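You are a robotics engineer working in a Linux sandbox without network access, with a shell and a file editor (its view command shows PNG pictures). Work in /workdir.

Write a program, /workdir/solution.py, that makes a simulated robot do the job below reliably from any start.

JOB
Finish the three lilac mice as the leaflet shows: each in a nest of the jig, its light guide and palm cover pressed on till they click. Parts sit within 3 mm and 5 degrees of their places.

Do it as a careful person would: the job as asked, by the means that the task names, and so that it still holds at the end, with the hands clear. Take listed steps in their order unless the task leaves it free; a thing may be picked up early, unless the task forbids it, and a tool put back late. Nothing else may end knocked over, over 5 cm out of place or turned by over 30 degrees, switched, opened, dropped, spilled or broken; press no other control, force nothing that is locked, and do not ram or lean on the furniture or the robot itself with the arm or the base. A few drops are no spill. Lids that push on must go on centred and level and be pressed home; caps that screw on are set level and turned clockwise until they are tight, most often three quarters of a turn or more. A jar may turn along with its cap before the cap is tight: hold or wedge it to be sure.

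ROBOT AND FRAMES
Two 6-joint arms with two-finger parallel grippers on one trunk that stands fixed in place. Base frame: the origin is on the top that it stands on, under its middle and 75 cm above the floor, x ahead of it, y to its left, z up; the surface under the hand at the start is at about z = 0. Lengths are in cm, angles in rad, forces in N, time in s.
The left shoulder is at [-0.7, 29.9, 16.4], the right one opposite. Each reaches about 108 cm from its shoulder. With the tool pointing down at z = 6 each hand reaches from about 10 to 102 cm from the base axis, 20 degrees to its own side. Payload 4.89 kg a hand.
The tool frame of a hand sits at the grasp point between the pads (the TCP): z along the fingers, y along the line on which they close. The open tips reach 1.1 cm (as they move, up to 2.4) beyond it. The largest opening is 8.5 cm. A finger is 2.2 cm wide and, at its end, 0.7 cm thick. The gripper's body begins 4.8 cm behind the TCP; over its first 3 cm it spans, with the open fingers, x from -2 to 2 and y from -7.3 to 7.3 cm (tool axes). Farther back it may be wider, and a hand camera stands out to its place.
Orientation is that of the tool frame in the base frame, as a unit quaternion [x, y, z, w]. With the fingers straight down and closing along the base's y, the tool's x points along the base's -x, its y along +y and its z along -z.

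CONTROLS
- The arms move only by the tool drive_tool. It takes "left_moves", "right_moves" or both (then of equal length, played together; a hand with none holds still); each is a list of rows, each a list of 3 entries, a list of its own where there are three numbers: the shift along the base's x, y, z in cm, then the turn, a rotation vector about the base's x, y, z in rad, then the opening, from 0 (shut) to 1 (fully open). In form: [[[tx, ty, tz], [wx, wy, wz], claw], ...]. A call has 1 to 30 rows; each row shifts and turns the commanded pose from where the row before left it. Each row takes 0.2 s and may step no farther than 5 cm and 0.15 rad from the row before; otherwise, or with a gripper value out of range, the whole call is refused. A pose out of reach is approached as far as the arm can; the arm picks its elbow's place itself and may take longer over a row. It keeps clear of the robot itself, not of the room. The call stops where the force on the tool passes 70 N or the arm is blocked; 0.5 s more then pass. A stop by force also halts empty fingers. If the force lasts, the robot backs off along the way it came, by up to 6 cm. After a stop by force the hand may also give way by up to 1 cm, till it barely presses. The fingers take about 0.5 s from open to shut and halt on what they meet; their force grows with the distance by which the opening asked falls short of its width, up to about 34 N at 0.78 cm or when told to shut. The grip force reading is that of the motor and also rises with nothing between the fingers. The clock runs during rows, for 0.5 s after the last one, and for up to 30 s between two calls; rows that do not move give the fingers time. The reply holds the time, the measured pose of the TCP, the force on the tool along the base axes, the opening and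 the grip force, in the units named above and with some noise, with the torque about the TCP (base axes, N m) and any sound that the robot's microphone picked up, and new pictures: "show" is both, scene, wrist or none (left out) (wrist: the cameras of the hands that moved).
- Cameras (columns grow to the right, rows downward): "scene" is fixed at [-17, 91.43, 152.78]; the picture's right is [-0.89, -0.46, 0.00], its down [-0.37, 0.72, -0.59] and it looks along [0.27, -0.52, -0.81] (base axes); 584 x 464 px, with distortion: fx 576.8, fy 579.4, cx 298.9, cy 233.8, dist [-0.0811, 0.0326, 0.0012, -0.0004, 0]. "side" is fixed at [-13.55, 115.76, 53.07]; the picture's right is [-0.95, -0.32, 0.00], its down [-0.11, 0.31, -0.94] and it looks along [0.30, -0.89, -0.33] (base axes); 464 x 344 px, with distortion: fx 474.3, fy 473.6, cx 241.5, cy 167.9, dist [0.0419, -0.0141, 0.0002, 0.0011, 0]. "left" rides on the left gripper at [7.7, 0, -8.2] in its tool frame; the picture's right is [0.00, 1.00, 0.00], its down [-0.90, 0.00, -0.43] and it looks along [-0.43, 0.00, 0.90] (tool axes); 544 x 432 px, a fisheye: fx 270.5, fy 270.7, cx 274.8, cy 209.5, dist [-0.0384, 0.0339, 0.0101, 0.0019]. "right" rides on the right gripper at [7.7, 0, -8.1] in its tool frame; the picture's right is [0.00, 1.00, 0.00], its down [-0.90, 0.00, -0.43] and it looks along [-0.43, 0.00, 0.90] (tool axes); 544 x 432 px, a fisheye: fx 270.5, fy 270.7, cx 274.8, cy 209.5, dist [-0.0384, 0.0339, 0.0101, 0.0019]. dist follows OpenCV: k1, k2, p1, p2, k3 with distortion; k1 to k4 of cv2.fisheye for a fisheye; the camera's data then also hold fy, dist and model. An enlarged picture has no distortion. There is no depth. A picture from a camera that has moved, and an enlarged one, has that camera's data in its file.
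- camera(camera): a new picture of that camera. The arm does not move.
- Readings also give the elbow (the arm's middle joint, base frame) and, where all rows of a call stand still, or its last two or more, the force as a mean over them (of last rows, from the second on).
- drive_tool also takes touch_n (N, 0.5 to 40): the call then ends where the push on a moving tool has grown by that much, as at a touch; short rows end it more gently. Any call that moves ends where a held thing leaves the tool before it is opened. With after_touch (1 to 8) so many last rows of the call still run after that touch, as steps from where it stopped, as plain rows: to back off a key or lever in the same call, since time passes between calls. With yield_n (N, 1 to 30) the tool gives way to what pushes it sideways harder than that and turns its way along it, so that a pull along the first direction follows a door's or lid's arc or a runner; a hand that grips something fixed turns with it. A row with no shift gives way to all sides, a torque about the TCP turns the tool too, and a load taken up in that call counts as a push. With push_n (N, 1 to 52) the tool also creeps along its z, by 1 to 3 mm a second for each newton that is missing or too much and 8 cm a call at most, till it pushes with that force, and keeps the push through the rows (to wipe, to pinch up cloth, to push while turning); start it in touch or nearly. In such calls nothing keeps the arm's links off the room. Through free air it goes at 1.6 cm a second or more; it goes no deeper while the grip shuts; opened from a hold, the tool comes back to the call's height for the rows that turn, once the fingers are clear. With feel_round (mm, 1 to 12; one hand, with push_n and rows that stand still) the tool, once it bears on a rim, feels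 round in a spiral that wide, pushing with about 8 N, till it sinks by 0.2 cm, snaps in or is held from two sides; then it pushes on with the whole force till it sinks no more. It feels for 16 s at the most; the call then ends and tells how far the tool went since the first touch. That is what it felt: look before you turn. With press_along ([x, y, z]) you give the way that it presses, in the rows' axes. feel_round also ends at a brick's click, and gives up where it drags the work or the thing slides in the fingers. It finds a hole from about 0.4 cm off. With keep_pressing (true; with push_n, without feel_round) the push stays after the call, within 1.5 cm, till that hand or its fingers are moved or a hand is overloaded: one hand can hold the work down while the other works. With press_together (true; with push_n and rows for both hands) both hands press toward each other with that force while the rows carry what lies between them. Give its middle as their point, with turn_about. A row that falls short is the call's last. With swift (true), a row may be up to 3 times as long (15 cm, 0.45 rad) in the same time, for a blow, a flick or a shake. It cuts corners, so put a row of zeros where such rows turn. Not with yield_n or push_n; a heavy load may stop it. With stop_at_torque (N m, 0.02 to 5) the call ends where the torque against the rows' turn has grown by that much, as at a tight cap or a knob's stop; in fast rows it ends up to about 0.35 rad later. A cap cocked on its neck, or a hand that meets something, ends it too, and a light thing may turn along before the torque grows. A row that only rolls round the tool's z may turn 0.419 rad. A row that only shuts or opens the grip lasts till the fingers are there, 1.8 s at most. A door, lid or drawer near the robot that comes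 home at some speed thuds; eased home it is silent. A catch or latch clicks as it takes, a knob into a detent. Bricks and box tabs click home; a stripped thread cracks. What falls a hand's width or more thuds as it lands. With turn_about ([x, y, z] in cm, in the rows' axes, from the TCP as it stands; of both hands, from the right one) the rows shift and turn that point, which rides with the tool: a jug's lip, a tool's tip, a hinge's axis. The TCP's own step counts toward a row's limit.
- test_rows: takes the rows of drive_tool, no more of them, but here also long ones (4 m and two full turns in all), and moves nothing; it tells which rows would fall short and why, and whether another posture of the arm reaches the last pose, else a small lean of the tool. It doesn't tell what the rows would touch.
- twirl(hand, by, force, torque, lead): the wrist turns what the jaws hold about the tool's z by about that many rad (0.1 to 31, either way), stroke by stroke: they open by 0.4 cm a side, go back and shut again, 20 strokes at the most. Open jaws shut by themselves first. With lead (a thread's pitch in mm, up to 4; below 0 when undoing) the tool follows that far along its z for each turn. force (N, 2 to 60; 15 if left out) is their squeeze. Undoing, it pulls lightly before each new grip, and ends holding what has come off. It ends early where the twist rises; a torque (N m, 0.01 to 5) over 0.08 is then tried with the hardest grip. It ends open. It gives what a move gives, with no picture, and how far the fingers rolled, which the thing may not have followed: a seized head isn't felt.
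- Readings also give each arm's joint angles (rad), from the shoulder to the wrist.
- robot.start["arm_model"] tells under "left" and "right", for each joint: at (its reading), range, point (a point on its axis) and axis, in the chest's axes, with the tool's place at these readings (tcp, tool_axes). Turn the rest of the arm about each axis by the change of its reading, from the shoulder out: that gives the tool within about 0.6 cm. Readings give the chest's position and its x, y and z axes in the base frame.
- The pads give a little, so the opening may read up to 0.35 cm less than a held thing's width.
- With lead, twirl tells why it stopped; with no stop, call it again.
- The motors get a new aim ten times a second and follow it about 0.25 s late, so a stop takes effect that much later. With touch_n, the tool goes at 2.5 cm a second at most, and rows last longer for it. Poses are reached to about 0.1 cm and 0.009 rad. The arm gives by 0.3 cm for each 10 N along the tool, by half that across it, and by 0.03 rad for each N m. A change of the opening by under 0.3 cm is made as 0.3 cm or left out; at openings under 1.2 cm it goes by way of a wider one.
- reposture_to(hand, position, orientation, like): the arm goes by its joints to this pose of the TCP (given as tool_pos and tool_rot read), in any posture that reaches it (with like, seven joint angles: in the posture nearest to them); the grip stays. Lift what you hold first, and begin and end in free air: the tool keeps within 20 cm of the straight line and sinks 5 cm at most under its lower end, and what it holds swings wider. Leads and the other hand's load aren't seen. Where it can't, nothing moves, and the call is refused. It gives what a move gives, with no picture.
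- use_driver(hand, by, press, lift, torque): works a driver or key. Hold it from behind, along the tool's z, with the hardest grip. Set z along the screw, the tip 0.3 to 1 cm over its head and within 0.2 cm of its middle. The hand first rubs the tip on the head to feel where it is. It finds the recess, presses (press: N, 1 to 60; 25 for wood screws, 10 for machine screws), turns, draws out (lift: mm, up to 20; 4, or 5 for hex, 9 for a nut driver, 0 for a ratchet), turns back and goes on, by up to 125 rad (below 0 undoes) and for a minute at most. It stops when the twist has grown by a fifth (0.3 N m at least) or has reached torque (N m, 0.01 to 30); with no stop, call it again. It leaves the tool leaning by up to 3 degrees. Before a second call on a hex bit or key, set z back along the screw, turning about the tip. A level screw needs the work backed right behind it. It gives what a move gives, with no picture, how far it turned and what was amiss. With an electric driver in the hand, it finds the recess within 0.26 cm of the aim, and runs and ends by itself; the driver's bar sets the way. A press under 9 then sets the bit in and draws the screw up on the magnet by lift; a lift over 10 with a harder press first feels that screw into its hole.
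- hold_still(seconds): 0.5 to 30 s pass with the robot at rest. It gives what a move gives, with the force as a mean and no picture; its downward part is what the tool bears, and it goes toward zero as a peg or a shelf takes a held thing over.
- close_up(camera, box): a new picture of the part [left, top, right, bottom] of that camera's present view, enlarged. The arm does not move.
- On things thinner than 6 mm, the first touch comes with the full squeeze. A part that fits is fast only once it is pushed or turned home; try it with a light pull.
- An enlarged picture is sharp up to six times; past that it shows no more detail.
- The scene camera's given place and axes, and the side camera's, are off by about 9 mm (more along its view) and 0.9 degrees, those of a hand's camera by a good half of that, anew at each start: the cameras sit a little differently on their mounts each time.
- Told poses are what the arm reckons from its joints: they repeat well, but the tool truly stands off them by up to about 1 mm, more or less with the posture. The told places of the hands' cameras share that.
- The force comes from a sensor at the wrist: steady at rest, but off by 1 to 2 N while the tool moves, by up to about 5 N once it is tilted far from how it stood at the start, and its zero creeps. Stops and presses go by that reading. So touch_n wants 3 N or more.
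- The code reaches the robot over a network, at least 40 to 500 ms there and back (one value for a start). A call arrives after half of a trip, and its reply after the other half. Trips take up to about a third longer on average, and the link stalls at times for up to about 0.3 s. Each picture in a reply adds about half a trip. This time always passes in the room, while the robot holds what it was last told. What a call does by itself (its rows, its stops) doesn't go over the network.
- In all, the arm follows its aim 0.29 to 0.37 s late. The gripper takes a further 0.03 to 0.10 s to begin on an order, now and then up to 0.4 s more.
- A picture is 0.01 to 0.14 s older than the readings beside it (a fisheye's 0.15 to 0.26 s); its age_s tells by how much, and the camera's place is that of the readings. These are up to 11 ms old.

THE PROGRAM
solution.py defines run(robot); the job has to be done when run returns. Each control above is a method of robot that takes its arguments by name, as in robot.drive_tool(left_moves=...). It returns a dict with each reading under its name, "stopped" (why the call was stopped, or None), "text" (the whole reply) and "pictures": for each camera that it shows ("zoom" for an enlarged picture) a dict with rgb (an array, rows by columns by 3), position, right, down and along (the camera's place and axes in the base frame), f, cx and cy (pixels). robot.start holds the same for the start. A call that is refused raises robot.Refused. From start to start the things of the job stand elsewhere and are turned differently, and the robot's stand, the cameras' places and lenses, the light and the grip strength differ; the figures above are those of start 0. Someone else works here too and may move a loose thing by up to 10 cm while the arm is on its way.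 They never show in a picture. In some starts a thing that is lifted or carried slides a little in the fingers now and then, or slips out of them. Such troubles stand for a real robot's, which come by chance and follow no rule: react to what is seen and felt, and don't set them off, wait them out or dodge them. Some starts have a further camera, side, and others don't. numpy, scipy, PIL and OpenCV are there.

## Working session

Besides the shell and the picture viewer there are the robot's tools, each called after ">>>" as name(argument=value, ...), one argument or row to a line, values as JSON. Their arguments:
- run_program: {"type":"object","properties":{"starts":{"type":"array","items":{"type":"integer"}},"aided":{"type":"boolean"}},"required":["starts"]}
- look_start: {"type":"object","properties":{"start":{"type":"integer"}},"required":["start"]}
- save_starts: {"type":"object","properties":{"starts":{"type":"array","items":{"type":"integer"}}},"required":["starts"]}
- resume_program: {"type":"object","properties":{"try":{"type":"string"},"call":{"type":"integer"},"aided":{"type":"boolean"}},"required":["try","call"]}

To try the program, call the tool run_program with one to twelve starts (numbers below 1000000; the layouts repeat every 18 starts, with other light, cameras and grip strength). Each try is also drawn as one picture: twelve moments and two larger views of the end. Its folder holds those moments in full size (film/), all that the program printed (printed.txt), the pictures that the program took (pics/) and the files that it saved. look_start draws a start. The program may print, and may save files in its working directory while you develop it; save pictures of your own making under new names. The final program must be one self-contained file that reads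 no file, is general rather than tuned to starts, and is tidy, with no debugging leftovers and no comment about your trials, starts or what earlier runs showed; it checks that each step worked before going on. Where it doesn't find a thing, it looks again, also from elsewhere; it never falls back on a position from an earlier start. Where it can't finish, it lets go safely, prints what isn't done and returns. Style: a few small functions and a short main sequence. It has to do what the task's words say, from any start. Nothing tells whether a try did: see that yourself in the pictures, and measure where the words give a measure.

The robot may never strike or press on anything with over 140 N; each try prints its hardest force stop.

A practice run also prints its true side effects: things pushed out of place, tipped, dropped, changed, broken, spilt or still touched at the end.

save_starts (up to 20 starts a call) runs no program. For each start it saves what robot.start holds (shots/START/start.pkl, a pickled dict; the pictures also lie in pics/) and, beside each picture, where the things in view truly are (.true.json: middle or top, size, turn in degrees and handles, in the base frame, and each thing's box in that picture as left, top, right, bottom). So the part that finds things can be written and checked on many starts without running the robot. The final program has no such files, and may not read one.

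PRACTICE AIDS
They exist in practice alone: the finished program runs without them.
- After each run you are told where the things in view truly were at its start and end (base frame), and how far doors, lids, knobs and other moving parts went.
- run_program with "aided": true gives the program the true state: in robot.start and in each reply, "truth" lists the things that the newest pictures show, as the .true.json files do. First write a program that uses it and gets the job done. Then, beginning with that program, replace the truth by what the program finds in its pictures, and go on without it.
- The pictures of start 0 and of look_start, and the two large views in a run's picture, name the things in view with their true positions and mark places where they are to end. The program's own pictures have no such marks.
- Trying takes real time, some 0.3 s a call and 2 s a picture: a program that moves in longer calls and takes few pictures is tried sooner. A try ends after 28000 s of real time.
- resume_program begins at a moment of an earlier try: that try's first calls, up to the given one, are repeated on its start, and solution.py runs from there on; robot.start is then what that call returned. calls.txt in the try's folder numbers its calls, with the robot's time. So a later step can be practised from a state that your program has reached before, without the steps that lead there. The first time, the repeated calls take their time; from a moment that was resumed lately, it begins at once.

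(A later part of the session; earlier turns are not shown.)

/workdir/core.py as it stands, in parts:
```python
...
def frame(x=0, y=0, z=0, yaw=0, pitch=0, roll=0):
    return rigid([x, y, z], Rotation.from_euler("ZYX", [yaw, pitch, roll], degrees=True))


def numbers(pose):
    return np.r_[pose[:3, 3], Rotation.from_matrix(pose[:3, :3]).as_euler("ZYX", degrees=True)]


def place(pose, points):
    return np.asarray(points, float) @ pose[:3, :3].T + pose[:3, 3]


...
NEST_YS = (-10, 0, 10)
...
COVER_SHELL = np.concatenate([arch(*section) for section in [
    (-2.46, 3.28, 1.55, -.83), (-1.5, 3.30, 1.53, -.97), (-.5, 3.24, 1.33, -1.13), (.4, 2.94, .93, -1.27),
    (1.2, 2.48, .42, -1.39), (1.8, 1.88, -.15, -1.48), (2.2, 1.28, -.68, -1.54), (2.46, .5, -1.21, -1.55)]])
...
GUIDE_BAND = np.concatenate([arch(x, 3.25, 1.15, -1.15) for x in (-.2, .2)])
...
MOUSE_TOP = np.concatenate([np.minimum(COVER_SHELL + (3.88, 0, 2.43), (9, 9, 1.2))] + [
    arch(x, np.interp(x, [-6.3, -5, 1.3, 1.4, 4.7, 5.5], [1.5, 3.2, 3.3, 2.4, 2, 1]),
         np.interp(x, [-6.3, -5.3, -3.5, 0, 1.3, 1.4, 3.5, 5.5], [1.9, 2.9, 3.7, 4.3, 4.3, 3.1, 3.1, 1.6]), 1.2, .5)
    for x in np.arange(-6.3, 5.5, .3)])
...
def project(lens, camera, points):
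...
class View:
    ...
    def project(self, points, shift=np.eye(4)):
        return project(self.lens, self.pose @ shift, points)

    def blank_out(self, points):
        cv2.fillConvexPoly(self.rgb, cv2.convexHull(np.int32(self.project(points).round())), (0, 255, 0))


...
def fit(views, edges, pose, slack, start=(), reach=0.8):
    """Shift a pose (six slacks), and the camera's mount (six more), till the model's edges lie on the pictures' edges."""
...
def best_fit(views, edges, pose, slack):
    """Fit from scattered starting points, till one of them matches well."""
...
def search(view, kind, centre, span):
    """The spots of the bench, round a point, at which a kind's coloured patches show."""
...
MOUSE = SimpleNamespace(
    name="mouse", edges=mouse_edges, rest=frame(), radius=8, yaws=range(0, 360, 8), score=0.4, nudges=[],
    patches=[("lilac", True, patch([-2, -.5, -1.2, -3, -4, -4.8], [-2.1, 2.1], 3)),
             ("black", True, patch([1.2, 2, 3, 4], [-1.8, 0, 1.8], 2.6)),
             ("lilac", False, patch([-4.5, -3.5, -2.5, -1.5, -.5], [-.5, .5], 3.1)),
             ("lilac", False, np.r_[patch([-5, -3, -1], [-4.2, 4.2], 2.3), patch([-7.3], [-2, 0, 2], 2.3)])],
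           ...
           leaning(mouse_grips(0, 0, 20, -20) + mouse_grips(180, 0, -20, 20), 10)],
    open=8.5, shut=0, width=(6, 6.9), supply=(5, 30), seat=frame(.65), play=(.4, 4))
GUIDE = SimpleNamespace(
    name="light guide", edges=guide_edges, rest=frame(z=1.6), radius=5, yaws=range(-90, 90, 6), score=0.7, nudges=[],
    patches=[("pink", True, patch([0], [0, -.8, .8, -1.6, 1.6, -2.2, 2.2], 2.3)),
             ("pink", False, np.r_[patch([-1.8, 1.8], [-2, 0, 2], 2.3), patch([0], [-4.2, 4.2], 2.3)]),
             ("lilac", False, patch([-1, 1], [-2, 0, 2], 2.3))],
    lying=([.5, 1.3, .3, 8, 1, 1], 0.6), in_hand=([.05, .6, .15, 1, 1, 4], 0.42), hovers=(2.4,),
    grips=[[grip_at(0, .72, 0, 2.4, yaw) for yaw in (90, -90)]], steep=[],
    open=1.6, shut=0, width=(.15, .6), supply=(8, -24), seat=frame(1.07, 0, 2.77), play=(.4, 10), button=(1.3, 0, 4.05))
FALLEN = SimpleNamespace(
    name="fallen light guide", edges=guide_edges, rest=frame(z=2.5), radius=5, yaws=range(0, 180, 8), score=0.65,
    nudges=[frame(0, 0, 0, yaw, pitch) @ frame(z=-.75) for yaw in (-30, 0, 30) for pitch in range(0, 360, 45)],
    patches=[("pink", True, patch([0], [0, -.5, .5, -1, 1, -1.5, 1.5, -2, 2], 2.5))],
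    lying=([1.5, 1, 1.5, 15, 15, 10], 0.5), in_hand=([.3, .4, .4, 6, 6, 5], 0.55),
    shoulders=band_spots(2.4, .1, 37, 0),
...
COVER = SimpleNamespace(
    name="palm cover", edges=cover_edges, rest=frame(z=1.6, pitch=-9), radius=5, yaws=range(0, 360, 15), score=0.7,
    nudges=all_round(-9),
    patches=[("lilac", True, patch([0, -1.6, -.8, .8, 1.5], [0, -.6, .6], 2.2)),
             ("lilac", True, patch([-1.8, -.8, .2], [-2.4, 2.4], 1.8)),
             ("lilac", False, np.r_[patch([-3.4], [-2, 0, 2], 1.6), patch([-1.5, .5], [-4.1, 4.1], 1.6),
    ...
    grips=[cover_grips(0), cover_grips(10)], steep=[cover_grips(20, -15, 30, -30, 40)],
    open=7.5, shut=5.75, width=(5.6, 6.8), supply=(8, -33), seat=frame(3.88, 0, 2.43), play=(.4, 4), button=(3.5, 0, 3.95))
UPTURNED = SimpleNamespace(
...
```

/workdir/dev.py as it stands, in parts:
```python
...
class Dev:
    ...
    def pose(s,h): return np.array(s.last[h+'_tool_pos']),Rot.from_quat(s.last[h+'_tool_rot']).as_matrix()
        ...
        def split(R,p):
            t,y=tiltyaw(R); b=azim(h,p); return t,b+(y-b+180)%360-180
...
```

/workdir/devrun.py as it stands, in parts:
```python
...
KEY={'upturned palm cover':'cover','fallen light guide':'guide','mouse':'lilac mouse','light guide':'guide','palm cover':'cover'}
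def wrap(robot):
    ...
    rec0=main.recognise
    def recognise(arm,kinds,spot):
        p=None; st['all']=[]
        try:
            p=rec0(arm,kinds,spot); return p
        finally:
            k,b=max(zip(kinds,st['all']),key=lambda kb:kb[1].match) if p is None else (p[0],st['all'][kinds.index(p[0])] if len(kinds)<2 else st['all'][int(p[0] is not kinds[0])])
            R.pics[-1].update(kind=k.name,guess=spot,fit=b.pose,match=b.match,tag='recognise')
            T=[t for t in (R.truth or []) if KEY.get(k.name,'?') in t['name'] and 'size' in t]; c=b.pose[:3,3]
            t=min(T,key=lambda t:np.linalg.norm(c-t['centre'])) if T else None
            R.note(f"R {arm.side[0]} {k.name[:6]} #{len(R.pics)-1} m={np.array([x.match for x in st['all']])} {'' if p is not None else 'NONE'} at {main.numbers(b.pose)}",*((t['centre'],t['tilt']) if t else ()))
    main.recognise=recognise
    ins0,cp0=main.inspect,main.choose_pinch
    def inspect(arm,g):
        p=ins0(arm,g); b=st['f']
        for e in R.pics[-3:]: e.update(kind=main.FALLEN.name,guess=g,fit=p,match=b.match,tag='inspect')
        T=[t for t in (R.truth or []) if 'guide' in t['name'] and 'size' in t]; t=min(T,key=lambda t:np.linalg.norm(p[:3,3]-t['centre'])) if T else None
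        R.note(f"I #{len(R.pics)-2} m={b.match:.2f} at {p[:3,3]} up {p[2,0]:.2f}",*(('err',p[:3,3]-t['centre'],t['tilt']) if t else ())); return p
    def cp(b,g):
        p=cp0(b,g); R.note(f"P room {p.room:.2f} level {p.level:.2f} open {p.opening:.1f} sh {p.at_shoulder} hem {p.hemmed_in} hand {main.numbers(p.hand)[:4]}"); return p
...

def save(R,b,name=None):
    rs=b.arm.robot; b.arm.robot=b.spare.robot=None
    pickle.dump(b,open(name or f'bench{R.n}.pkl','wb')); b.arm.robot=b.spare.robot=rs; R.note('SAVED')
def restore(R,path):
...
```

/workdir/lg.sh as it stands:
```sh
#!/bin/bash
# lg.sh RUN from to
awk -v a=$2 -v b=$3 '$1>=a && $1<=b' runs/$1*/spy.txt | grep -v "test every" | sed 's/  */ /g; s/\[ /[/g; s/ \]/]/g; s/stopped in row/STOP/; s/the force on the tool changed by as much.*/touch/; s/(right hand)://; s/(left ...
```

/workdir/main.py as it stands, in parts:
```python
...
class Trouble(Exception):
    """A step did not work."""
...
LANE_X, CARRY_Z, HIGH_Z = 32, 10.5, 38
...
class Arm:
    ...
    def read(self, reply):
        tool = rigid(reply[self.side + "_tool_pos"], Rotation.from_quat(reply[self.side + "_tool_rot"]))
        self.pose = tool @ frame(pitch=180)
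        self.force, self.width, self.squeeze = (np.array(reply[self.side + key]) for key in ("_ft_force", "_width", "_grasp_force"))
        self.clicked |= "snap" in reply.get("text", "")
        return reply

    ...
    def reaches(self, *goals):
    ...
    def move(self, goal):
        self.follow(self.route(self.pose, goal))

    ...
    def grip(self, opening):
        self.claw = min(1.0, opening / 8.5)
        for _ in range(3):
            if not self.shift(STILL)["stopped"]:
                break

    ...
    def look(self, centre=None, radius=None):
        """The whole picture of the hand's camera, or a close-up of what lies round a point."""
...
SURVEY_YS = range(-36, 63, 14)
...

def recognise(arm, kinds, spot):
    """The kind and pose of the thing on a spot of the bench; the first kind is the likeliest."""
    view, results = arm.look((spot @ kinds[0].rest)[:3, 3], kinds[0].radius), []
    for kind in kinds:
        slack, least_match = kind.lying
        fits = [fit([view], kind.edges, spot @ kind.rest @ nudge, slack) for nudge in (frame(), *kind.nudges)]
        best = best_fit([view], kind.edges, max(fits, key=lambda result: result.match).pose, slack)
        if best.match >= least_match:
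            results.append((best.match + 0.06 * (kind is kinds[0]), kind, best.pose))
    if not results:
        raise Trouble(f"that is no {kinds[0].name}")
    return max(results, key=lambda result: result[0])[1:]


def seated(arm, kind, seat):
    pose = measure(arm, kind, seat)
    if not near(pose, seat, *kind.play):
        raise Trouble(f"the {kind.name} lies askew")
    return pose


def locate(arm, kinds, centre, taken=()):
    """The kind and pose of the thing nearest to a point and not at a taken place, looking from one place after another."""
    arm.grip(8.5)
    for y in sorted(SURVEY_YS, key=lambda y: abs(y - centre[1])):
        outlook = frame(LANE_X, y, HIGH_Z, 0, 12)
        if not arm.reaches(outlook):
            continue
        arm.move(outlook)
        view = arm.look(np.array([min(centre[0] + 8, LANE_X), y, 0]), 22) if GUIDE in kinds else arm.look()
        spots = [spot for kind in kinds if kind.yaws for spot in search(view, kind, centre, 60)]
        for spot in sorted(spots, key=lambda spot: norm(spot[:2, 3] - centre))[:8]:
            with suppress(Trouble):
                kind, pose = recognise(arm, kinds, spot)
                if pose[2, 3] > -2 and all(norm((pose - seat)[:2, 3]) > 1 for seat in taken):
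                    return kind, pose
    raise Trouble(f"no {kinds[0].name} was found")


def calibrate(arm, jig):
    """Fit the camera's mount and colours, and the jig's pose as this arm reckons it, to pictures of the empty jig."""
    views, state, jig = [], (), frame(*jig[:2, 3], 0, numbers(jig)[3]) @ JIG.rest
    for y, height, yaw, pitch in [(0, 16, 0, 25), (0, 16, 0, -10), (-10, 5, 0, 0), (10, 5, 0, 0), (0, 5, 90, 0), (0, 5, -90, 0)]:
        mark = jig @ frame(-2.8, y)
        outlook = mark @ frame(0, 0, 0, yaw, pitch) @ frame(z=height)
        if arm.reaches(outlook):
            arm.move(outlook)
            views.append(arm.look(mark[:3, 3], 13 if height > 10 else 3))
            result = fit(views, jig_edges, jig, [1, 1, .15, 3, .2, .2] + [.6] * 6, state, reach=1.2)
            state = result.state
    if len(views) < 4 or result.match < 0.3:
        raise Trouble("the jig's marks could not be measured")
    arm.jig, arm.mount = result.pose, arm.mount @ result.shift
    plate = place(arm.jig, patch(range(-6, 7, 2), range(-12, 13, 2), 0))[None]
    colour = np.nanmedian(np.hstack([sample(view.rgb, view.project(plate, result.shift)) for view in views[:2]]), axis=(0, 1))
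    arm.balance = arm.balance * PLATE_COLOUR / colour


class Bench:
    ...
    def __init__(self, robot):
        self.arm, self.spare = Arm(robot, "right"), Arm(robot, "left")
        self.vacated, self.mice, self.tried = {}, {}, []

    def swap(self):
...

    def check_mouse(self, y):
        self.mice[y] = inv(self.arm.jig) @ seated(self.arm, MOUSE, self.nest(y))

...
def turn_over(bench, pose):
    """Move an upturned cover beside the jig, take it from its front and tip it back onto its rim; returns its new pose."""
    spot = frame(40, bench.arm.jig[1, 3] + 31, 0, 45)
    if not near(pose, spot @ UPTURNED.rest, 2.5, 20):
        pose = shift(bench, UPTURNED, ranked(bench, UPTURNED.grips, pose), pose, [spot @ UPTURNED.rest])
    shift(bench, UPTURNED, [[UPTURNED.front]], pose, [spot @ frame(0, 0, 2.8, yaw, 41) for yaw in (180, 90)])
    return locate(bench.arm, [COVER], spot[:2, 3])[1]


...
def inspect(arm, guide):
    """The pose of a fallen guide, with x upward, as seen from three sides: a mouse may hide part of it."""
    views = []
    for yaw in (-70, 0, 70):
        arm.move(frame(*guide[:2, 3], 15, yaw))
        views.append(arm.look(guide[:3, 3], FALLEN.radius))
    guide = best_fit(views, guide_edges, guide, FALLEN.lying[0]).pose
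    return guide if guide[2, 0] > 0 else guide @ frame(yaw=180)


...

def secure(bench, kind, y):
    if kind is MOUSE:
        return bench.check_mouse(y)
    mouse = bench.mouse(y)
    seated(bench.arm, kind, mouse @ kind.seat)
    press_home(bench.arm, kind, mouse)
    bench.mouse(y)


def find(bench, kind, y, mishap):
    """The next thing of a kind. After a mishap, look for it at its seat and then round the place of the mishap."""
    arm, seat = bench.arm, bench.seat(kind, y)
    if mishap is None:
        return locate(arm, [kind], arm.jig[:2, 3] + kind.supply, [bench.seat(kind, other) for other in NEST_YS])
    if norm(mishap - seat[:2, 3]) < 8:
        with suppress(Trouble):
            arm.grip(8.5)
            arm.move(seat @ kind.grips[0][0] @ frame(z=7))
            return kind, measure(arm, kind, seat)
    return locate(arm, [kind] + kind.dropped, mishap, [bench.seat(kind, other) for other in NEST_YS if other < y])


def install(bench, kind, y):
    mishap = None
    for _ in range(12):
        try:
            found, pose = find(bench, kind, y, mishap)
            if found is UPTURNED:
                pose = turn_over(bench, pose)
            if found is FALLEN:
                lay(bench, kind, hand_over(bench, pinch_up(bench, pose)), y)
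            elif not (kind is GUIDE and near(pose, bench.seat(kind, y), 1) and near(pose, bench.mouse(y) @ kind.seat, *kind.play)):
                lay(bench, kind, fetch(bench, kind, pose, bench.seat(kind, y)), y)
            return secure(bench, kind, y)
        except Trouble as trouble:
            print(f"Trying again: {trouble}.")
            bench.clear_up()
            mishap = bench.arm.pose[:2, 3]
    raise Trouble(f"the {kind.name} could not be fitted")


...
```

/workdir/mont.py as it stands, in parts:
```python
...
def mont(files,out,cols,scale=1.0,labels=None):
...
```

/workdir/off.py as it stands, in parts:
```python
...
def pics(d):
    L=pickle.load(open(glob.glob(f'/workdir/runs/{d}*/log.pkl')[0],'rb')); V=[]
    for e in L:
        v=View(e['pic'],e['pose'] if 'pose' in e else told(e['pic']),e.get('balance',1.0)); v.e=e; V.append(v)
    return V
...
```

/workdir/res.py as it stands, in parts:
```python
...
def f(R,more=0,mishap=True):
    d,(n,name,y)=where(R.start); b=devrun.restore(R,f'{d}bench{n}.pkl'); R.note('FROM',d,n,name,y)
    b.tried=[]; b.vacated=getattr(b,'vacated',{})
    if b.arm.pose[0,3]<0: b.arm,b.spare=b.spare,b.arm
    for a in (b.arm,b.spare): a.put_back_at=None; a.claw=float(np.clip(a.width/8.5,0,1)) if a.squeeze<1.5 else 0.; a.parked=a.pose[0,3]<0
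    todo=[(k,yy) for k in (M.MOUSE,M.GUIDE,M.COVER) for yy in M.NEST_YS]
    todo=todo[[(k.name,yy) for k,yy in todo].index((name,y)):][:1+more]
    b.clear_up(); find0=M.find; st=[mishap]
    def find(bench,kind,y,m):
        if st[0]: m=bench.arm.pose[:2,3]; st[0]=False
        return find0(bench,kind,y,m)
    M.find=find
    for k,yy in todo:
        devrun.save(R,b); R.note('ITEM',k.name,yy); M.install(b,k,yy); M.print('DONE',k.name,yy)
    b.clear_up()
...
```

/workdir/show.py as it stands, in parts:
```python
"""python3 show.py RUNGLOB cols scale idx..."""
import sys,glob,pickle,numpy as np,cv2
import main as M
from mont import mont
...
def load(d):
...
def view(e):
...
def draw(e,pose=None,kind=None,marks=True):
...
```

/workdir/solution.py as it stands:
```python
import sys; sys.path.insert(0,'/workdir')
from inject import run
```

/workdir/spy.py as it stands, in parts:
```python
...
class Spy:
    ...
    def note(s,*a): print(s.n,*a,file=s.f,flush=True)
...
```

View /workdir/v/a.png

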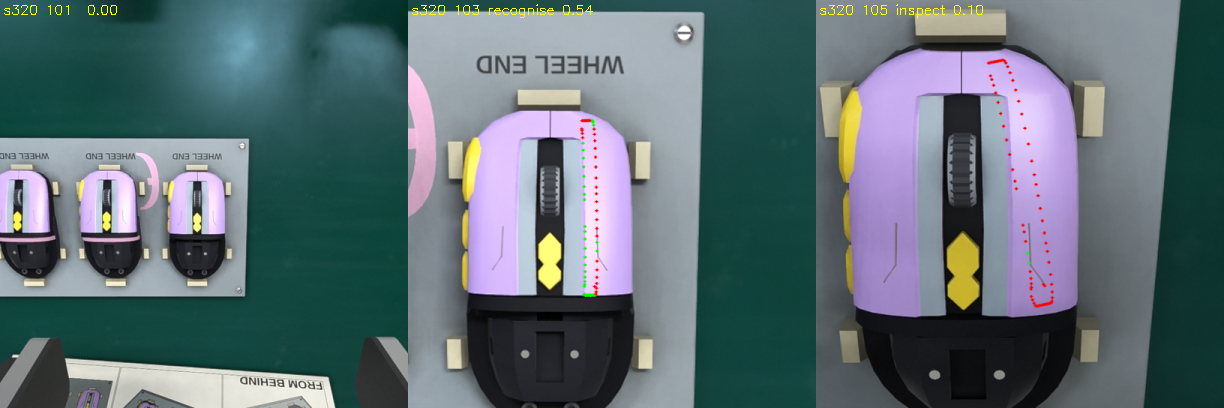

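```bash
cd /workdir; python3 - <<'EOF'
s=open('steps.py').read()
a=s.index('def recognise('); b=s.index('def seated(')
s=s[:a]+'''def recognise(arm, kinds, spot):
    """What the thing on a spot of the bench may be; the first kind is the likeliest."""
    view, finds = arm.look((spot @ kinds[0].rest)[:3, 3], kinds[0].radius), []
    for kind in kinds:
        slack, least_match = kind.lying
        fits = [fit([view], kind.edges, spot @ kind.rest @ nudge, slack) for nudge in (frame(), *kind.nudges)]
        best = best_fit([view], kind.edges, max(fits, key=lambda result: result.match).pose, slack)
        if best.match >= least_match and best.pose[2, 3] > -2:
            finds.append(SimpleNamespace(kind=kind, pose=best.pose, match=best.match + 0.06 * (kind is kinds[0])))
    return finds


'''+s[b:]
a=s.index('def locate('); b=s.index('def calibrate(')
s=s[:a]+'''def survey(arm, kinds, centre, fitted):
    """What shows round a point from the arm's present place, the nearest first, leaving out what is already fitted."""
    view = arm.look(np.array([min(centre[0] + 8, LANE_X), arm.pose[1, 3], 0]), 22) if GUIDE in kinds else arm.look()
    for kind, seat in fitted:
        view.blank_out(place(seat, kind.blot))
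    spots = [spot for kind in kinds if kind.yaws for spot in search(view, kind, centre, 60)]
    for spot in sorted(spots, key=lambda spot: norm(spot[:2, 3] - centre))[:8]:
        finds = [find for find in recognise(arm, kinds, spot) if all(view.gap(find.pose, seat) > 1 for _, seat in fitted)]
        yield from sorted(finds, key=lambda find: -find.match)


def locate(arm, kinds, centre, fitted=()):
    """The kind and pose of a loose thing near a point, looking from one place after another till it is plain to see."""
    arm.grip(8.5)
    doubtful = []
    for y in sorted(SURVEY_YS, key=lambda y: abs(y - centre[1])):
        outlook = frame(LANE_X, y, HIGH_Z, 0, 12)
        if (not doubtful or abs(y - centre[1]) < 25) and arm.reaches(outlook):
            arm.move(outlook)
            for find in survey(arm, kinds, centre, fitted):
                if find.match > 0.8:
                    return find.kind, find.pose
                doubtful.append(find)
    if not doubtful:
        raise Trouble(f"no {kinds[0].name} was found")
    find = max(doubtful, key=lambda find: find.match)
    return find.kind, find.pose


'''+s[b:]
old='''        self.vacated, self.mice, self.tried = {}, {}, []
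'''
new='''        self.vacated, self.mice, self.tried, self.done = {}, {}, [], []
'''
assert old in s; s=s.replace(old,new)
old='''    def check_mouse(self, y):'''
new='''    def locate(self, kinds, centre):
        fitted = [(kind, self.seat(kind, y)) for kind, y in self.done if (kind is GUIDE) == (GUIDE in kinds)]
        return locate(self.arm, kinds, centre, fitted)

    def check_mouse(self, y):'''
assert old in s; s=s.replace(old,new)
s=s.replace('''    return locate(bench.arm, [COVER], spot[:2, 3])[1]''','''    return bench.locate([COVER], spot[:2, 3])[1]''')
s=s.replace('''        return locate(arm, [kind], arm.jig[:2, 3] + kind.supply, [bench.seat(kind, other) for other in NEST_YS])''','''        return bench.locate([kind], arm.jig[:2, 3] + kind.supply)''')
s=s.replace('''    return locate(arm, [kind] + kind.dropped, mishap, [bench.seat(kind, other) for other in NEST_YS if other < y])''','''    return bench.locate([kind] + kind.dropped, mishap)''')
old='''            return secure(bench, kind, y)
'''
new='''            secure(bench, kind, y)
            return bench.done.append((kind, y))
'''
assert old in s; s=s.replace(old,new)
old='''    guide = best_fit(views, guide_edges, guide, FALLEN.lying[0]).pose
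    return guide if guide[2, 0] > 0 else guide @ frame(yaw=180)
'''
new='''    best = best_fit(views, guide_edges, guide, FALLEN.lying[0])
    if best.match < 0.45:
        raise Trouble("the fallen light guide is not where it was expected")
    return best.pose if best.pose[2, 0] > 0 else best.pose @ frame(yaw=180)
'''
assert old in s; s=s.replace(old,new)
s=s.replace("for _ in range(12):\n        try:","for _ in range(16):\n        try:")
open('steps.py','w').write(s)

s=open('core.py').read()
old='''    def blank_out(self, points):'''
new='''    def gap(self, pose, other):
        """How far apart two poses appear, in cm across the line of sight."""
        ray, other_ray = pose[:3, 3] - self.pose[:3, 3], other[:3, 3] - self.pose[:3, 3]
        return norm(np.cross(ray, other_ray)) / norm(ray)

    def blank_out(self, points):'''
assert old in s; s=s.replace(old,new)
s=s.replace("supply=(5, 30), seat=frame(.65), play=(.4, 4))","supply=(5, 30), seat=frame(.65), play=(.4, 4), blot=MOUSE_TOP[MOUSE_TOP[:, 0] < 1])")
s=s.replace("play=(.4, 10), button=(1.3, 0, 4.05))","play=(.4, 10), button=(1.3, 0, 4.05),\n    blot=GUIDE_BAND * (2.5, 1.05, 1.05))")
s=s.replace("play=(.4, 4), button=(3.5, 0, 3.95))","play=(.4, 4), button=(3.5, 0, 3.95),\n    blot=COVER_SHELL * 1.05)")
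open('core.py','w').write(s)

s=open('devrun.py').read()
a=s.index("    def recognise(arm,kinds,spot):"); b=s.index("    main.recognise=recognise")
s=s[:a]+'''    def recognise(arm,kinds,spot):
        st['all']=[]; p=rec0(arm,kinds,spot)
        k,b=max(zip(kinds,st['all']),key=lambda kb:kb[1].match+.06*(kb[0] is kinds[0]))
        R.pics[-1].update(kind=k.name,guess=spot,fit=b.pose,match=b.match,tag='recognise')
        T=[t for t in (R.truth or []) if KEY.get(k.name,'?') in t['name'] and 'size' in t]; c=b.pose[:3,3]
        t=min(T,key=lambda t:np.linalg.norm(c-t['centre'])) if T else None
        R.note(f"R {arm.side[0]} {k.name[:6]} #{len(R.pics)-1} m={np.array([x.match for x in st['all']])} {'' if p else 'NONE'} at {main.numbers(b.pose)}",*((t['centre'],t['tilt']) if t else ()))
        return p
'''+s[b:]
a=s.index("    def inspect(arm,g):"); b=s.index("    def cp(b,g):")
s=s[:a]+'''    def inspect(arm,*a):
        st['f']=None
        try: return ins0(arm,*a)
        finally:
            b=st['f']; kind=a[0] if len(a)>1 else main.FALLEN
            if b:
                p=b.pose
                for e in R.pics[-3:]: e.update(kind=kind.name,guess=a[-1],fit=p,match=b.match,tag='inspect')
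                T=[t for t in (R.truth or []) if KEY[kind.name] in t['name'] and 'size' in t]; t=min(T,key=lambda t:np.linalg.norm(p[:3,3]-t['centre'])) if T else None
                R.note(f"I #{len(R.pics)-2} m={b.match:.2f} at {main.numbers(p)} up {p[2,0]:.2f}",*(('err',p[:3,3]-t['centre'],t['tilt']) if t else ()))
'''+s[b:]
s=s.replace("def save(R,b,name=None):\n    rs=b.arm.robot; b.arm.robot=b.spare.robot=None","def save(R,b,name=None):\n    rs=b.arm.robot; b.arm.robot=b.spare.robot=None; done,b.done=b.done,[]").replace("b.arm.robot=b.spare.robot=rs; R.note","b.arm.robot=b.spare.robot=rs; b.done=done; R.note")
open('devrun.py','w').write(s)
s=open('res.py').read()
s=s.replace("    todo=todo[[(k.name,yy) for k,yy in todo].index((name,y)):][:1+more]","    i=[(k.name,yy) for k,yy in todo].index((name,y)); b.done,todo=todo[:i],todo[i:][:1+more]")
open('res.py','w').write(s)
EOF
cat core.py arm.py steps.py > main.py
cat > t17.py <<'EOF'
"""blanking on logged survey pictures"""
from show import *
from main import *
import re
ims=[];lab=[]
for r,i,kinds,done in [('041_start319',33,[MOUSE],[(MOUSE,-10),(MOUSE,0)]),('041_start312',76,[GUIDE,FALLEN],[(GUIDE,-10),(GUIDE,0)]),('041_start313',230,[COVER],[(MOUSE,-10),(MOUSE,0),(MOUSE,10),(COVER,-10),(COVER,0)]),('041_start313',236,[COVER],[(MOUSE,-10),(MOUSE,0),(MOUSE,10),(COVER,-10),(COVER,0)])]:
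    L=load(r); e=L[i]; v=view(e); t=open(f'runs/{r}/spy.txt').read()
    jig=frame(*np.array(re.search(r"CAL %s \[.*?\] \[(.*?)\]"%e['h'],t)[1].split(),float))
    for k,y in done: v.blank_out(place(jig@frame(y=y)@MOUSE.seat@(frame() if k is MOUSE else k.seat),k.blot))
    print(r,[numbers(s)[:4].round(1).tolist() for k in kinds for s in search(v,k,jig[:2,3],60)])
    q=np.int32(v.project(jig[:3,3])); im=np.uint8(v.rgb.clip(0,255))[...,::-1]; h=90 if e['pic'].get('model') else 180
    ims.append(cv2.resize(cv2.getRectSubPix(np.ascontiguousarray(im),(2*h,int(1.3*h)),(float(q[0]),float(q[1]))),(540,350),interpolation=cv2.INTER_CUBIC)); lab.append(r)
mont(ims,'v/a.png',2,1.,lab)
EOF
python3 t17.py
```

```text
041_start319 []
041_start312 [[26.7, -24.1, 0.0, 12.6], [26.6, -24.1, 0.0, 14.9], [36.1, -2.7, 0.0, 88.0], [34.2, -12.9, 0.0, 78.0], [35.1, -23.2, 0.0, 77.3]]
041_start313 []
041_start313 []
```

View /workdir/v/a.png

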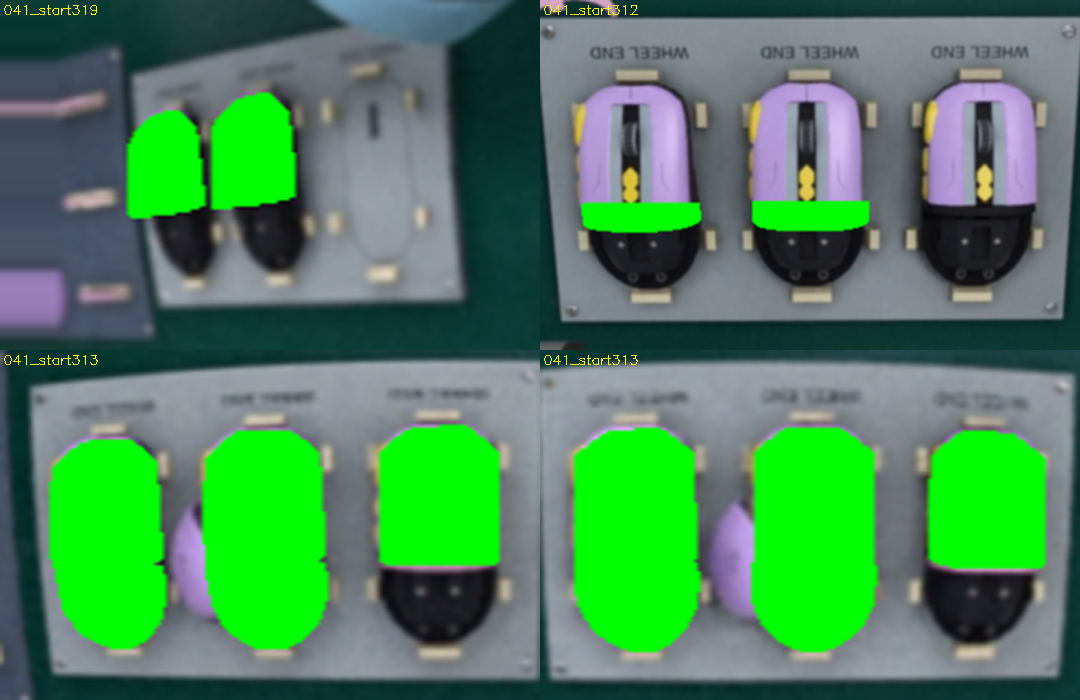

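```bash
cd /workdir; cp main.py keep/main_042.py; printf "import sys; sys.path.insert(0,'/workdir')\nfrom res import run\n" > solution.py; cat solution.py
```

```text
import sys; sys.path.insert(0,'/workdir')
from res import run
```

>>> resume_program(
  try="040_start306",
  call=254,
  aided=true,
)

```text
start 306: the program ran to its end; ended at 1665 s after 410 calls; force stops 0; side effects: none; picture: runs/042_start306/film.png
truly, at the start (base frame, cm): bare lilac mouse middle [26.8, 18.0, 1.9], turned -22.0 degrees; bare lilac mouse middle [42.2, 19.2, 1.9], turned -19.0 degrees; bare lilac mouse middle [23.6, 35.3, 1.9], turned 176.0 degrees; pink light guide middle [28.8, -33.8, 1.6], turned -90.0 degrees; lilac palm cover middle [28.0, -43.6, 1.6], turned -89.0 degrees; pink light guide middle [37.0, -33.8, 1.6], turned -90.0 degrees; lilac palm cover middle [36.7, -42.6, 1.6], turned -92.0 degrees; pink light guide middle [45.2, -33.8, 1.6], turned -90.0 degrees; lilac palm cover middle [45.7, -42.6, 1.6], turned -82.0 degrees; leaflet middle [65.3, -10.2, 13.3], turned -90.0 degrees; left mouse button middle [43.1, 16.1, 2.7], turned to -0.0 degrees (shut 0.0, open 1.0); scroll wheel middle [41.1, 16.0, 2.4], turned to -0.0 degrees (shut 0.0, open 360.0); yellow thumb button middle [44.7, 17.0, 2.2], slid to -0.0 (shut 0.0, open 0.1); yellow speed button middle [41.9, 18.3, 3.4], slid to -0.0 (shut 0.0, open 0.1); right mouse button middle [39.6, 17.3, 2.7], turned to -0.0 degrees (shut 0.0, open 1.0); yellow thumb button middle [29.2, 15.7, 2.2], slid to -0.0 (shut 0.0, open 0.1)
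truly, at the end (base frame, cm): bare lilac mouse middle [37.7, -10.1, 2.9], turned -91.0 degrees; bare lilac mouse middle [37.6, -20.0, 2.9], turned -90.0 degrees; bare lilac mouse middle [37.6, 0.0, 2.9], turned -90.0 degrees; pink light guide middle [28.8, -33.8, 1.6], turned -90.0 degrees; lilac palm cover middle [28.0, -43.6, 1.6], turned -89.0 degrees; pink light guide middle [11.1, 15.0, 1.2], turned 90.0 degrees; lilac palm cover middle [36.7, -42.6, 1.6], turned -92.0 degrees; pink light guide middle [38.7, -20.0, 3.8], turned -90.0 degrees; lilac palm cover middle [45.7, -42.6, 1.6], turned -82.0 degrees; right mouse button middle [35.0, 1.8, 3.7], turned to -0.0 degrees (shut 0.0, open 1.0); scroll wheel middle [34.2, 0.0, 3.4], turned to -0.8 degrees (shut 0.0, open 360.0); left mouse button middle [35.0, -1.8, 3.7], turned to -0.0 degrees (shut 0.0, open 1.0); yellow speed button middle [36.7, 0.0, 4.4], slid to -0.0 (shut 0.0, open 0.1); right mouse button middle [35.1, -8.2, 3.7], turned to -0.0 degrees (shut 0.0, open 1.0); scroll wheel middle [34.3, -10.0, 3.4], turned to -0.5 degrees (shut 0.0, open 360.0); yellow speed button middle [36.8, -10.1, 4.4], slid to -0.0 (shut 0.0, open 0.1)
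truly, parts that move: left mouse button turns from 0 (shut) to 1 (open) degrees: -0 at the start, -0 to -0 on the way, -0 at the end; scroll wheel turns from 0 (shut) to 360 (open) degrees: -0 at the start, -0.8 to -0 on the way, -0.8 at the end; yellow thumb button slides from 0 (shut) to 1 (open) mm: -0 at the start, -0 to -0 on the way, -0 at the end; yellow speed button slides from 0 (shut) to 1 (open) mm: -0 at the start, -0 to -0 on the way, -0 at the end; right mouse button turns from 0 (shut) to 1 (open) degrees: -0 at the start, -0 to -0 on the way, -0 at the end; right mouse button turns from 0 (shut) to 1 (open) degrees: -0 at the start, -0 to -0 on the way, -0 at the end; right mouse button turns from 0 (shut) to 1 (open) degrees: -0 at the start, -0 to -0 on the way, -0 at the end; right mouse button turns from 0 (shut) to 1 (open) degrees: -0 at the start, -0 to -0 on the way, -0 at the end
107 fallen guide is not there.
151 fallen guide is not there.
197 fallen guide is not there.
271 fallen guide is not there.
287 fallen guide is not there.
 in install
    raise Trouble(f"the {kind.name} could not be fitted")
main.Trouble: the light guide could not be fitted

calls 410 pics 81 t 1664.4 real 1953
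```

>>> resume_program(
  try="040_start304",
  call=211,
  aided=true,
)

```text
start 304: the program ran to its end; ended at 512 s after 69 calls; force stops 0; side effects: none; picture: runs/043_start304/film.png
truly, at the start (base frame, cm): bare lilac mouse middle [13.8, 0.5, 1.9], turned 149.0 degrees; bare lilac mouse middle [38.0, 27.1, 1.9], turned 159.0 degrees; bare lilac mouse middle [39.6, 48.7, 1.9], turned -53.0 degrees; pink light guide middle [28.8, -23.8, 1.6], turned -90.0 degrees; lilac palm cover middle [27.6, -34.0, 1.6], turned -96.0 degrees; pink light guide middle [37.0, -23.8, 1.6], turned -90.0 degrees; lilac palm cover middle [35.9, -32.4, 1.6], turned -92.0 degrees; pink light guide middle [45.2, -23.8, 1.6], turned -90.0 degrees; lilac palm cover middle [44.2, -33.5, 1.6], turned -105.0 degrees; leaflet middle [60.5, 7.1, 13.3], turned -74.0 degrees; right mouse button middle [40.6, 28.9, 2.7], turned to -0.0 degrees (shut 0.0, open 1.0); yellow speed button middle [38.3, 28.0, 3.4], slid to -0.0 (shut 0.0, open 0.1); scroll wheel middle [39.2, 30.3, 2.4], turned to -0.0 degrees (shut 0.0, open 360.0); left mouse button middle [37.2, 30.2, 2.7], turned to -0.0 degrees (shut 0.0, open 1.0)
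truly, at the end (base frame, cm): bare lilac mouse middle [37.6, 9.9, 2.9], turned -90.0 degrees; bare lilac mouse middle [37.6, -10.0, 2.9], turned -90.0 degrees; bare lilac mouse middle [37.6, 0.0, 2.9], turned -91.0 degrees; pink light guide middle [38.6, 0.0, 3.8], turned -91.0 degrees; lilac palm cover middle [27.6, -34.0, 1.6], turned -96.0 degrees; pink light guide middle [34.5, -15.5, 1.2], turned 58.0 degrees; lilac palm cover middle [35.9, -32.4, 1.6], turned -92.0 degrees; pink light guide middle [38.6, -10.0, 3.8], turned -89.0 degrees; lilac palm cover middle [44.2, -33.5, 1.6], turned -105.0 degrees; yellow speed button middle [36.6, 0.0, 4.4], slid to -0.0 (shut 0.0, open 0.1); right mouse button middle [34.9, 1.9, 3.7], turned to -0.0 degrees (shut 0.0, open 1.0); left mouse button middle [34.9, -1.8, 3.7], turned to -0.0 degrees (shut 0.0, open 1.0); yellow thumb button middle [36.3, -3.1, 3.2], slid to -0.0 (shut 0.0, open 0.1); scroll wheel middle [34.1, 0.0, 3.4], turned to 0.0 degrees (shut 0.0, open 360.0); yellow thumb button middle [36.4, 6.9, 3.2], slid to -0.0 (shut 0.0, open 0.1); left mouse button middle [35.0, 8.1, 3.7], turned to -0.0 degrees (shut 0.0, open 1.0)
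truly, parts that move: right mouse button turns from 0 (shut) to 1 (open) degrees: -0 at the start, -0 to -0 on the way, -0 at the end; yellow speed button slides from 0 (shut) to 1 (open) mm: -0 at the start, -0 to -0 on the way, -0 at the end; scroll wheel turns from 0 (shut) to 360 (open) degrees: -0 at the start, -0 to 0.1 on the way, 0 at the end; left mouse button turns from 0 (shut) to 1 (open) degrees: -0 at the start, -0 to -0 on the way, -0 at the end; yellow thumb button slides from 0 (shut) to 1 (open) mm: -0 at the start, -0 to -0 on the way, -0 at the end; right mouse button turns from 0 (shut) to 1 (open) degrees: -0 at the start, -0 to -0 on the way, -0 at the end; right mouse button turns from 0 (shut) to 1 (open) degrees: -0 at the start, -0 to -0 on the way, -0 at the end; right mouse button turns from 0 (shut) to 1 (open) degrees: -0 at the start, -0 to -0 on the way, -0 at the end
65 DONE guide 0
calls 69 pics 15 t 511.9 real 255
```

```bash
cd /workdir; ./lg.sh 042_start306 0 320 140 | grep -E " [MRIP] |PRINT|STOP|ITEM" | sed 's/head pan.*//; s/PRINT Trying again://' | grep -v "NONE at.*\] 0$" | head -64; ./lg.sh 043_start304 0 40 140 | grep -E " [RIP] |PRINT"
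```

```text
4 ITEM light guide 0
7 M find r guide #0 m=0.14 NONE at [38.04 -9.69 3.82 -7.18] d [-0.65 0.28 0.02 -7.22 0.04 -0.01] err [1.74 0.41 -1.18] -8.2 tilt 10
12 R r fallen #2 m=[0.39 0.99] at [36.31 -10.06 4.96 0.86 10.8 0.75] [36.3, -10.1, 5.0] 10
13 P room 0.50 level 5.65 open 1.3 sh False hem False hand [36.52 -10.06 7.63 94.61]
19 I #4 m=0.95 at [36.26 -10.09 5.02 0.93 10.51 0.97] up -0.18 err [-0.04 0.01 0.02] 10
20 P room 0.50 level 5.74 open 1.3 sh False hem False hand [36.45 -10.11 7.64 -93.07]
30  the light guide has to be laid flat first.
34 r 30 {'touch_n': 4} t 614.3 p [11.08, 14.03, 3.7] F [-0.2, 0.4, 1.1] w 0.36 g 30.6 STOP 25  touch
42 R r fallen #7 m=[0.7 0.93] at [11.06 13.95 0.92 0.02 1.12 3.46] [11.1, 14.0, 1.2] 0
43 P room 0.50 level 1.07 open 1.3 sh True hem False hand [11.06 16.34 2.97 90.75]
49 I #9 m=0.93 at [11.1 14.04 1.19 0.57 -0.83 -0.84] up 0.01 err [-0. 0.04 -0.01] 0
50 P room 0.50 level 1.22 open 1.3 sh True hem False hand [11.07 16.44 3.12 89.93]
57  the light guide has to be laid flat first.
62 r 30 {'touch_n': 4} t 691.8 p [11.04, 14.12, 3.3] F [-0.6, 0.1, -0.6] w 0.36 g 30.0 STOP 26  touch
70 R r fallen #12 m=[0.61 0.86] at [10.98 16.45 0.74 -0.58 1.39 2.38] [11.1, 16.5, 1.2] 0
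71 P room 0.50 level 0.85 open 1.3 sh True hem False hand [11.01 18.85 2.75 90.38]
77 I #14 m=0.95 at [11.06 16.51 1.18 -0.16 -0.7 0.03] up 0.01 err [-0.04 0.01 -0.02] 0
78 P room 0.50 level 1.22 open 1.3 sh True hem False hand [11.07 18.91 3.12 89.31]
87  the light guide has to be laid flat first.
92 r 30 {'touch_n': 4} t 774.9 p [11.01, 14.13, 3.12] F [0.0, 0.2, 0.5] w 0.36 g 30.2 STOP 27  touch
100 R r fallen #17 m=[0.66 0.92] at [10.37 16.32 -0.89 176.8 -36.03 -169.68] [11.0, 16.5, 1.2] 0
101 P room -0.62 level -0.22 open 1.3 sh False hem True hand [11.12 13.04 2.3 -47.29]
107 I #19 m=0.33 at [11.28 16.37 -0.66 178.44 7.77 -173.69] up -0.14 err [0.28 -0.13 -1.86] 0
107  the fallen light guide is not where it was expected.
116 R r fallen #22 m=[0.62 0.86] at [10.96 16.33 0.91 -1.13 1.55 5.03] [11.0, 16.5, 1.2] 0
117 P room 0.50 level 0.76 open 1.3 sh True hem False hand [10.91 13.93 2.66 -92.53]
123 I #24 m=0.91 at [11.02 16.48 1.21 -0.27 -0.81 -1.04] up 0.01 err [0.02 -0.02 0.01] 0
124 P room 0.50 level 1.26 open 1.3 sh True hem False hand [11.01 14.09 3.16 -89.68]
132  the light guide has to be laid flat first.
136 r 30 {'touch_n': 4} t 901.5 p [11.06, 14.04, 2.93] F [0.2, 0.5, 1.1] w 0.36 g 30.0 STOP 28  touch
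144 R r fallen #27 m=[0.74 0.95] at [10.42 16.28 -0.93 177. -35.46 -170.11] [11.1, 16.4, 1.2] 0
145 P room -0.66 level -0.26 open 1.3 sh False hem True hand [11.15 13. 2.3 -47.98]
151 I #29 m=0.38 at [11.28 16.38 -0.45 178.79 14.94 178.83] up -0.26 err [0.18 -0.02 -1.65] 0
151  the fallen light guide is not where it was expected.
160 R r fallen #32 m=[0.69 0.92] at [10.99 16.28 0.82 -1.24 1.97 5.72] [11.1, 16.4, 1.2] 0
161 P room 0.50 level 1.34 open 1.3 sh False hem False hand [10.99 15.31 3.24 -91.02]
167 I #34 m=0.89 at [11.05 16.4 1.24 -0.17 -0.69 0.09] up 0.01 err [-0.05 0. 0.04] 0
168 P room 0.50 level 1.91 open 1.3 sh False hem False hand [11.04 17.3 3.81 89.47]
177  the light guide has to be laid flat first.
182 r 30 {'touch_n': 4} t 1030.4 p [11.05, 13.9, 3.67] F [-0.3, 0.7, 1.2] w 0.36 g 30.2 STOP 25  touch
190 R r fallen #37 m=[0.61 0.91] at [10.55 14.55 -0.6 174.98 -35.28 -163.59] [11.1, 14.7, 1.2] 0
191 P room 0.43 level 0.23 open 1.3 sh False hem False hand [11.39 11.43 2.3 -42.11]
197 I #39 m=0.34 at [10.95 14.59 2.41 -178.54 13.54 -164.51] up -0.23 err [-0.15 -0.11 1.21] 0
197  the fallen light guide is not where it was expected.
206 R r fallen #42 m=[0.69 0.91] at [10.95 14.66 0.69 -0.52 1.21 2.38] [11.1, 14.7, 1.2] 0
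207 P room 0.50 level 0.66 open 1.3 sh True hem False hand [10.93 12.26 2.56 -91.52]
213 I #44 m=0.95 at [11.07 14.75 1.23 -0.14 -0.73 -0.51] up 0.01 err [-0.03 0.05 0.03] 0
214 P room 0.50 level 1.26 open 1.3 sh True hem False hand [11.06 12.35 3.16 -89.6]
224  the light guide has to be laid flat first.
228 r 30 {'touch_n': 4} t 1159.7 p [10.97, 13.95, 3.19] F [0.2, -0.1, 0.7] w 0.36 g 30.3 STOP 27  touch
236 R r fallen #47 m=[0.64 0.93] at [10.89 16.19 0.69 -0.96 1.42 3.26] [11.0, 16.3, 1.2] 0
237 P room 0.50 level 1.26 open 1.3 sh False hem False hand [10.9 15.25 3.16 -90.74]
243 I #49 m=0.94 at [10.97 16.3 1.22 -0.37 -0.84 -0.52] up 0.01 err [-0.03 -0. 0.02] 0
244 P room 0.50 level 1.90 open 1.3 sh False hem False hand [10.95 15.41 3.8 -90.56]
252  the light guide has to be laid flat first.
256 r 30 {'touch_n': 4} t 1238.9 p [11.02, 14.05, 3.67] F [-0.4, 0.0, 1.2] w 0.36 g 30.4 STOP 26  touch
264 R r fallen #52 m=[0.69 0.93] at [10.49 14.77 -0.56 175.25 -35.46 -163.6] [11.0, 14.9, 1.2] 0
265 P room 0.48 level 0.28 open 1.3 sh False hem False hand [11.35 11.64 2.3 -41.73]
271 I #54 m=0.37 at [10.91 15.06 2.02 -177.95 14.59 -164.5] up -0.25 err [-0.09 0.16 0.82] 0
271  the fallen light guide is not where it was expected.
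280 R r fallen #57 m=[0.66 0.93] at [10.37 14.77 -0.84 176.2 -35.87 -167.22] [11.0, 14.9, 1.2] 0
281 P room -0.47 level -0.07 open 1.3 sh False hem True hand [11.16 11.55 2.3 -45.08]
287 I #59 m=0.41 at [11.08 14.72 0.73 -177.09 16.1 -156.41] up -0.28 err [0.08 -0.18 -0.47] 0
287  the fallen light guide is not where it was expected.
12 R l fallen #2 m=[0.18 0.27] NONE at [35.87 -3.02 3.59 -90.12 3.93 177.3] [38.6, -10.0, 3.8] 0
13 R l fallen #3 m=[0.26 0.36] NONE at [36.3 -12.87 2.03 91.11 -13.15 -9.89] [34.5, -15.5, 1.2] 90
14 R l fallen #4 m=[0.22 0.69] at [34.39 -15.49 1.56 63.43 -88.19 -96.15] [34.5, -15.5, 1.2] 90
15 R l fallen #5 m=[0.14 0.34] NONE at [36.29 6.91 2.46 82.07 -19.98 3.43] [38.6, -10.0, 3.8] 0
16 R l fallen #6 m=[0.22 0.66] at [34.12 -16.22 0.28 -59.08 -53.26 49.9] [34.5, -15.5, 1.2] 90
17 R l light #7 m=[0.97 0.97] at [28.78 -24. 1.22 -0.18 -0.39 0.6] [28.8, -23.8, 1.6] 0
```

```bash
cd /workdir; python3 - <<'EOF'
import glob,json,numpy as np
seen=set()
for d in sorted(glob.glob('shots/*'),key=lambda s:int(s.split('/')[1])):
    T={}
    for f in glob.glob(d+'/pics/*.true.json'):
        j=json.load(open(f)); j=j if isinstance(j,list) else j.get('things',j)
        for t in j: T.setdefault(t['name'],[]).append(t)
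    n=int(d.split('/')[1])%18
    if n in seen or 'leaflet' not in T: continue
    seen.add(n); l=T['leaflet'][0]; g=np.unique([t['centre'] for t in T['pink light guide']],axis=0); jig=np.array([np.median(g[:,0]),g[0,1]+23.8])
    print(n,jig.round(0),(np.array(l['centre'][:2])-jig).round(0),l['yaw'],l['size'],end=' | ')
EOF
echo; grep -h "leant\|blocked" runs/04[01]*/spy.txt | sed 's/  */ /g' | sed 's/F \[.*\] w [0-9.]* g [0-9.]*//; s/head pan.*//' | cut -c1-150 | head -24
```

```text
0 [ 37. -10.] [28. -0.] -90.0 [42.0, 19.3, 26.5] | 1 [32. -5.] [26. -5.] -82.0 [42.0, 19.3, 26.5] | 2 [37.  0.] [ 28. -11.] -96.0 [42.0, 19.3, 26.5] | 3 [32. -5.] [24. 12.] -90.0 [42.0, 19.3, 26.5] | 4 [37.  0.] [29.  0.] -88.0 [42.0, 19.3, 26.5] | 5 [32.  0.] [27. -7.] -95.0 [42.0, 19.3, 26.5] | 6 [ 37. -10.] [27. 13.] -91.0 [42.0, 19.3, 26.5] | 7 [32. -5.] [27. -5.] -81.0 [42.0, 19.3, 26.5] | 8 [32. 25.] [26. -1.] -88.0 [42.0, 19.3, 26.5] | 9 [ 37. -10.] [24. 12.] -85.0 [42.0, 19.3, 26.5] | 10 [ 37. -10.] [26.  3.] -92.0 [42.0, 19.3, 26.5] | 11 [ 37. -10.] [26. -1.] -84.0 [42.0, 19.3, 26.5] | 12 [ 37. -10.] [28. -7.] -87.0 [42.0, 19.3, 26.5] | 13 [27.  5.] [29.  0.] -87.0 [42.0, 19.3, 26.5] | 14 [32. -5.] [29.  6.] -95.0 [42.0, 19.3, 26.5] | 15 [31. -5.] [23.  3.] -92.0 [42.0, 19.3, 26.5] | 16 [37.  0.] [24.  7.] -74.0 [42.0, 19.3, 26.5] | 17 [32. -5.] [24. -4.] -81.0 [42.0, 19.3, 26.5] | 
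825 l 5 t 2084.0 p [41.61, 24.38, 4.93]  the left wrist leant on something, up to 10 N
826 l 4 t 2085.7 p [41.66, 24.36, 4.88]  the left wrist leant on something, up to 25 N
828 l 8 {'touch_n': 5} t 2089.5 p [41.7, 24.38, 3.69]  the left wrist leant on something, up to 17 N stopped in row 7 (left hand): the force on the to
830 l 5 t 2093.3 p [44.3, 21.78, 7.15]  the left wrist leant on something, up to 10 N
831 l 4 t 2095.3 p [44.29, 21.79, 7.14]  the left wrist leant on something, up to 5 N
833 l 30 t 2102.5 p [32.03, 20.03, 36.96]  the left wrist leant on something, up to 4 N
1124 r 20 t 2068.2 p [47.47, -39.12, 7.49]  the right wrist leant on something, up to 98 N hardest press of base, trunk or arm so far: 94 N stops so f
1124 PRINT Trying again: the right arm did not arrive: stopped in row 8 (right hand): the arm was blocked (hand on something outside); the commanded p
1127 r 5 t 2073.1 p [50.15, -35.89, 10.23]  the right wrist leant on something, up to 9 N hardest press of base, trunk or arm so far: 94 N stops so fa
1128 r 4 t 2074.6 p [50.14, -35.88, 10.45]  the right wrist leant on something, up to 5 N hardest press of base, trunk or arm so far: 94 N stops so fa
1139 r 19 t 2100.3 p [48.2, -39.01, 6.21]  the right wrist leant on something, up to 50 N hardest press of base, trunk or arm so far: 94 N stops so fa
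1139 PRINT Trying again: the right arm did not arrive: stopped in row 8 (right hand): the arm was blocked (hand on something outside); the commanded p
1142 r 5 t 2105.2 p [51.0, -35.79, 8.81]  the right wrist leant on something, up to 11 N hardest press of base, trunk or arm so far: 94 N stops so far
1143 r 4 t 2106.8 p [51.0, -35.79, 10.48]  the right wrist leant on something, up to 5 N hardest press of base, trunk or arm so far: 94 N stops so far
```

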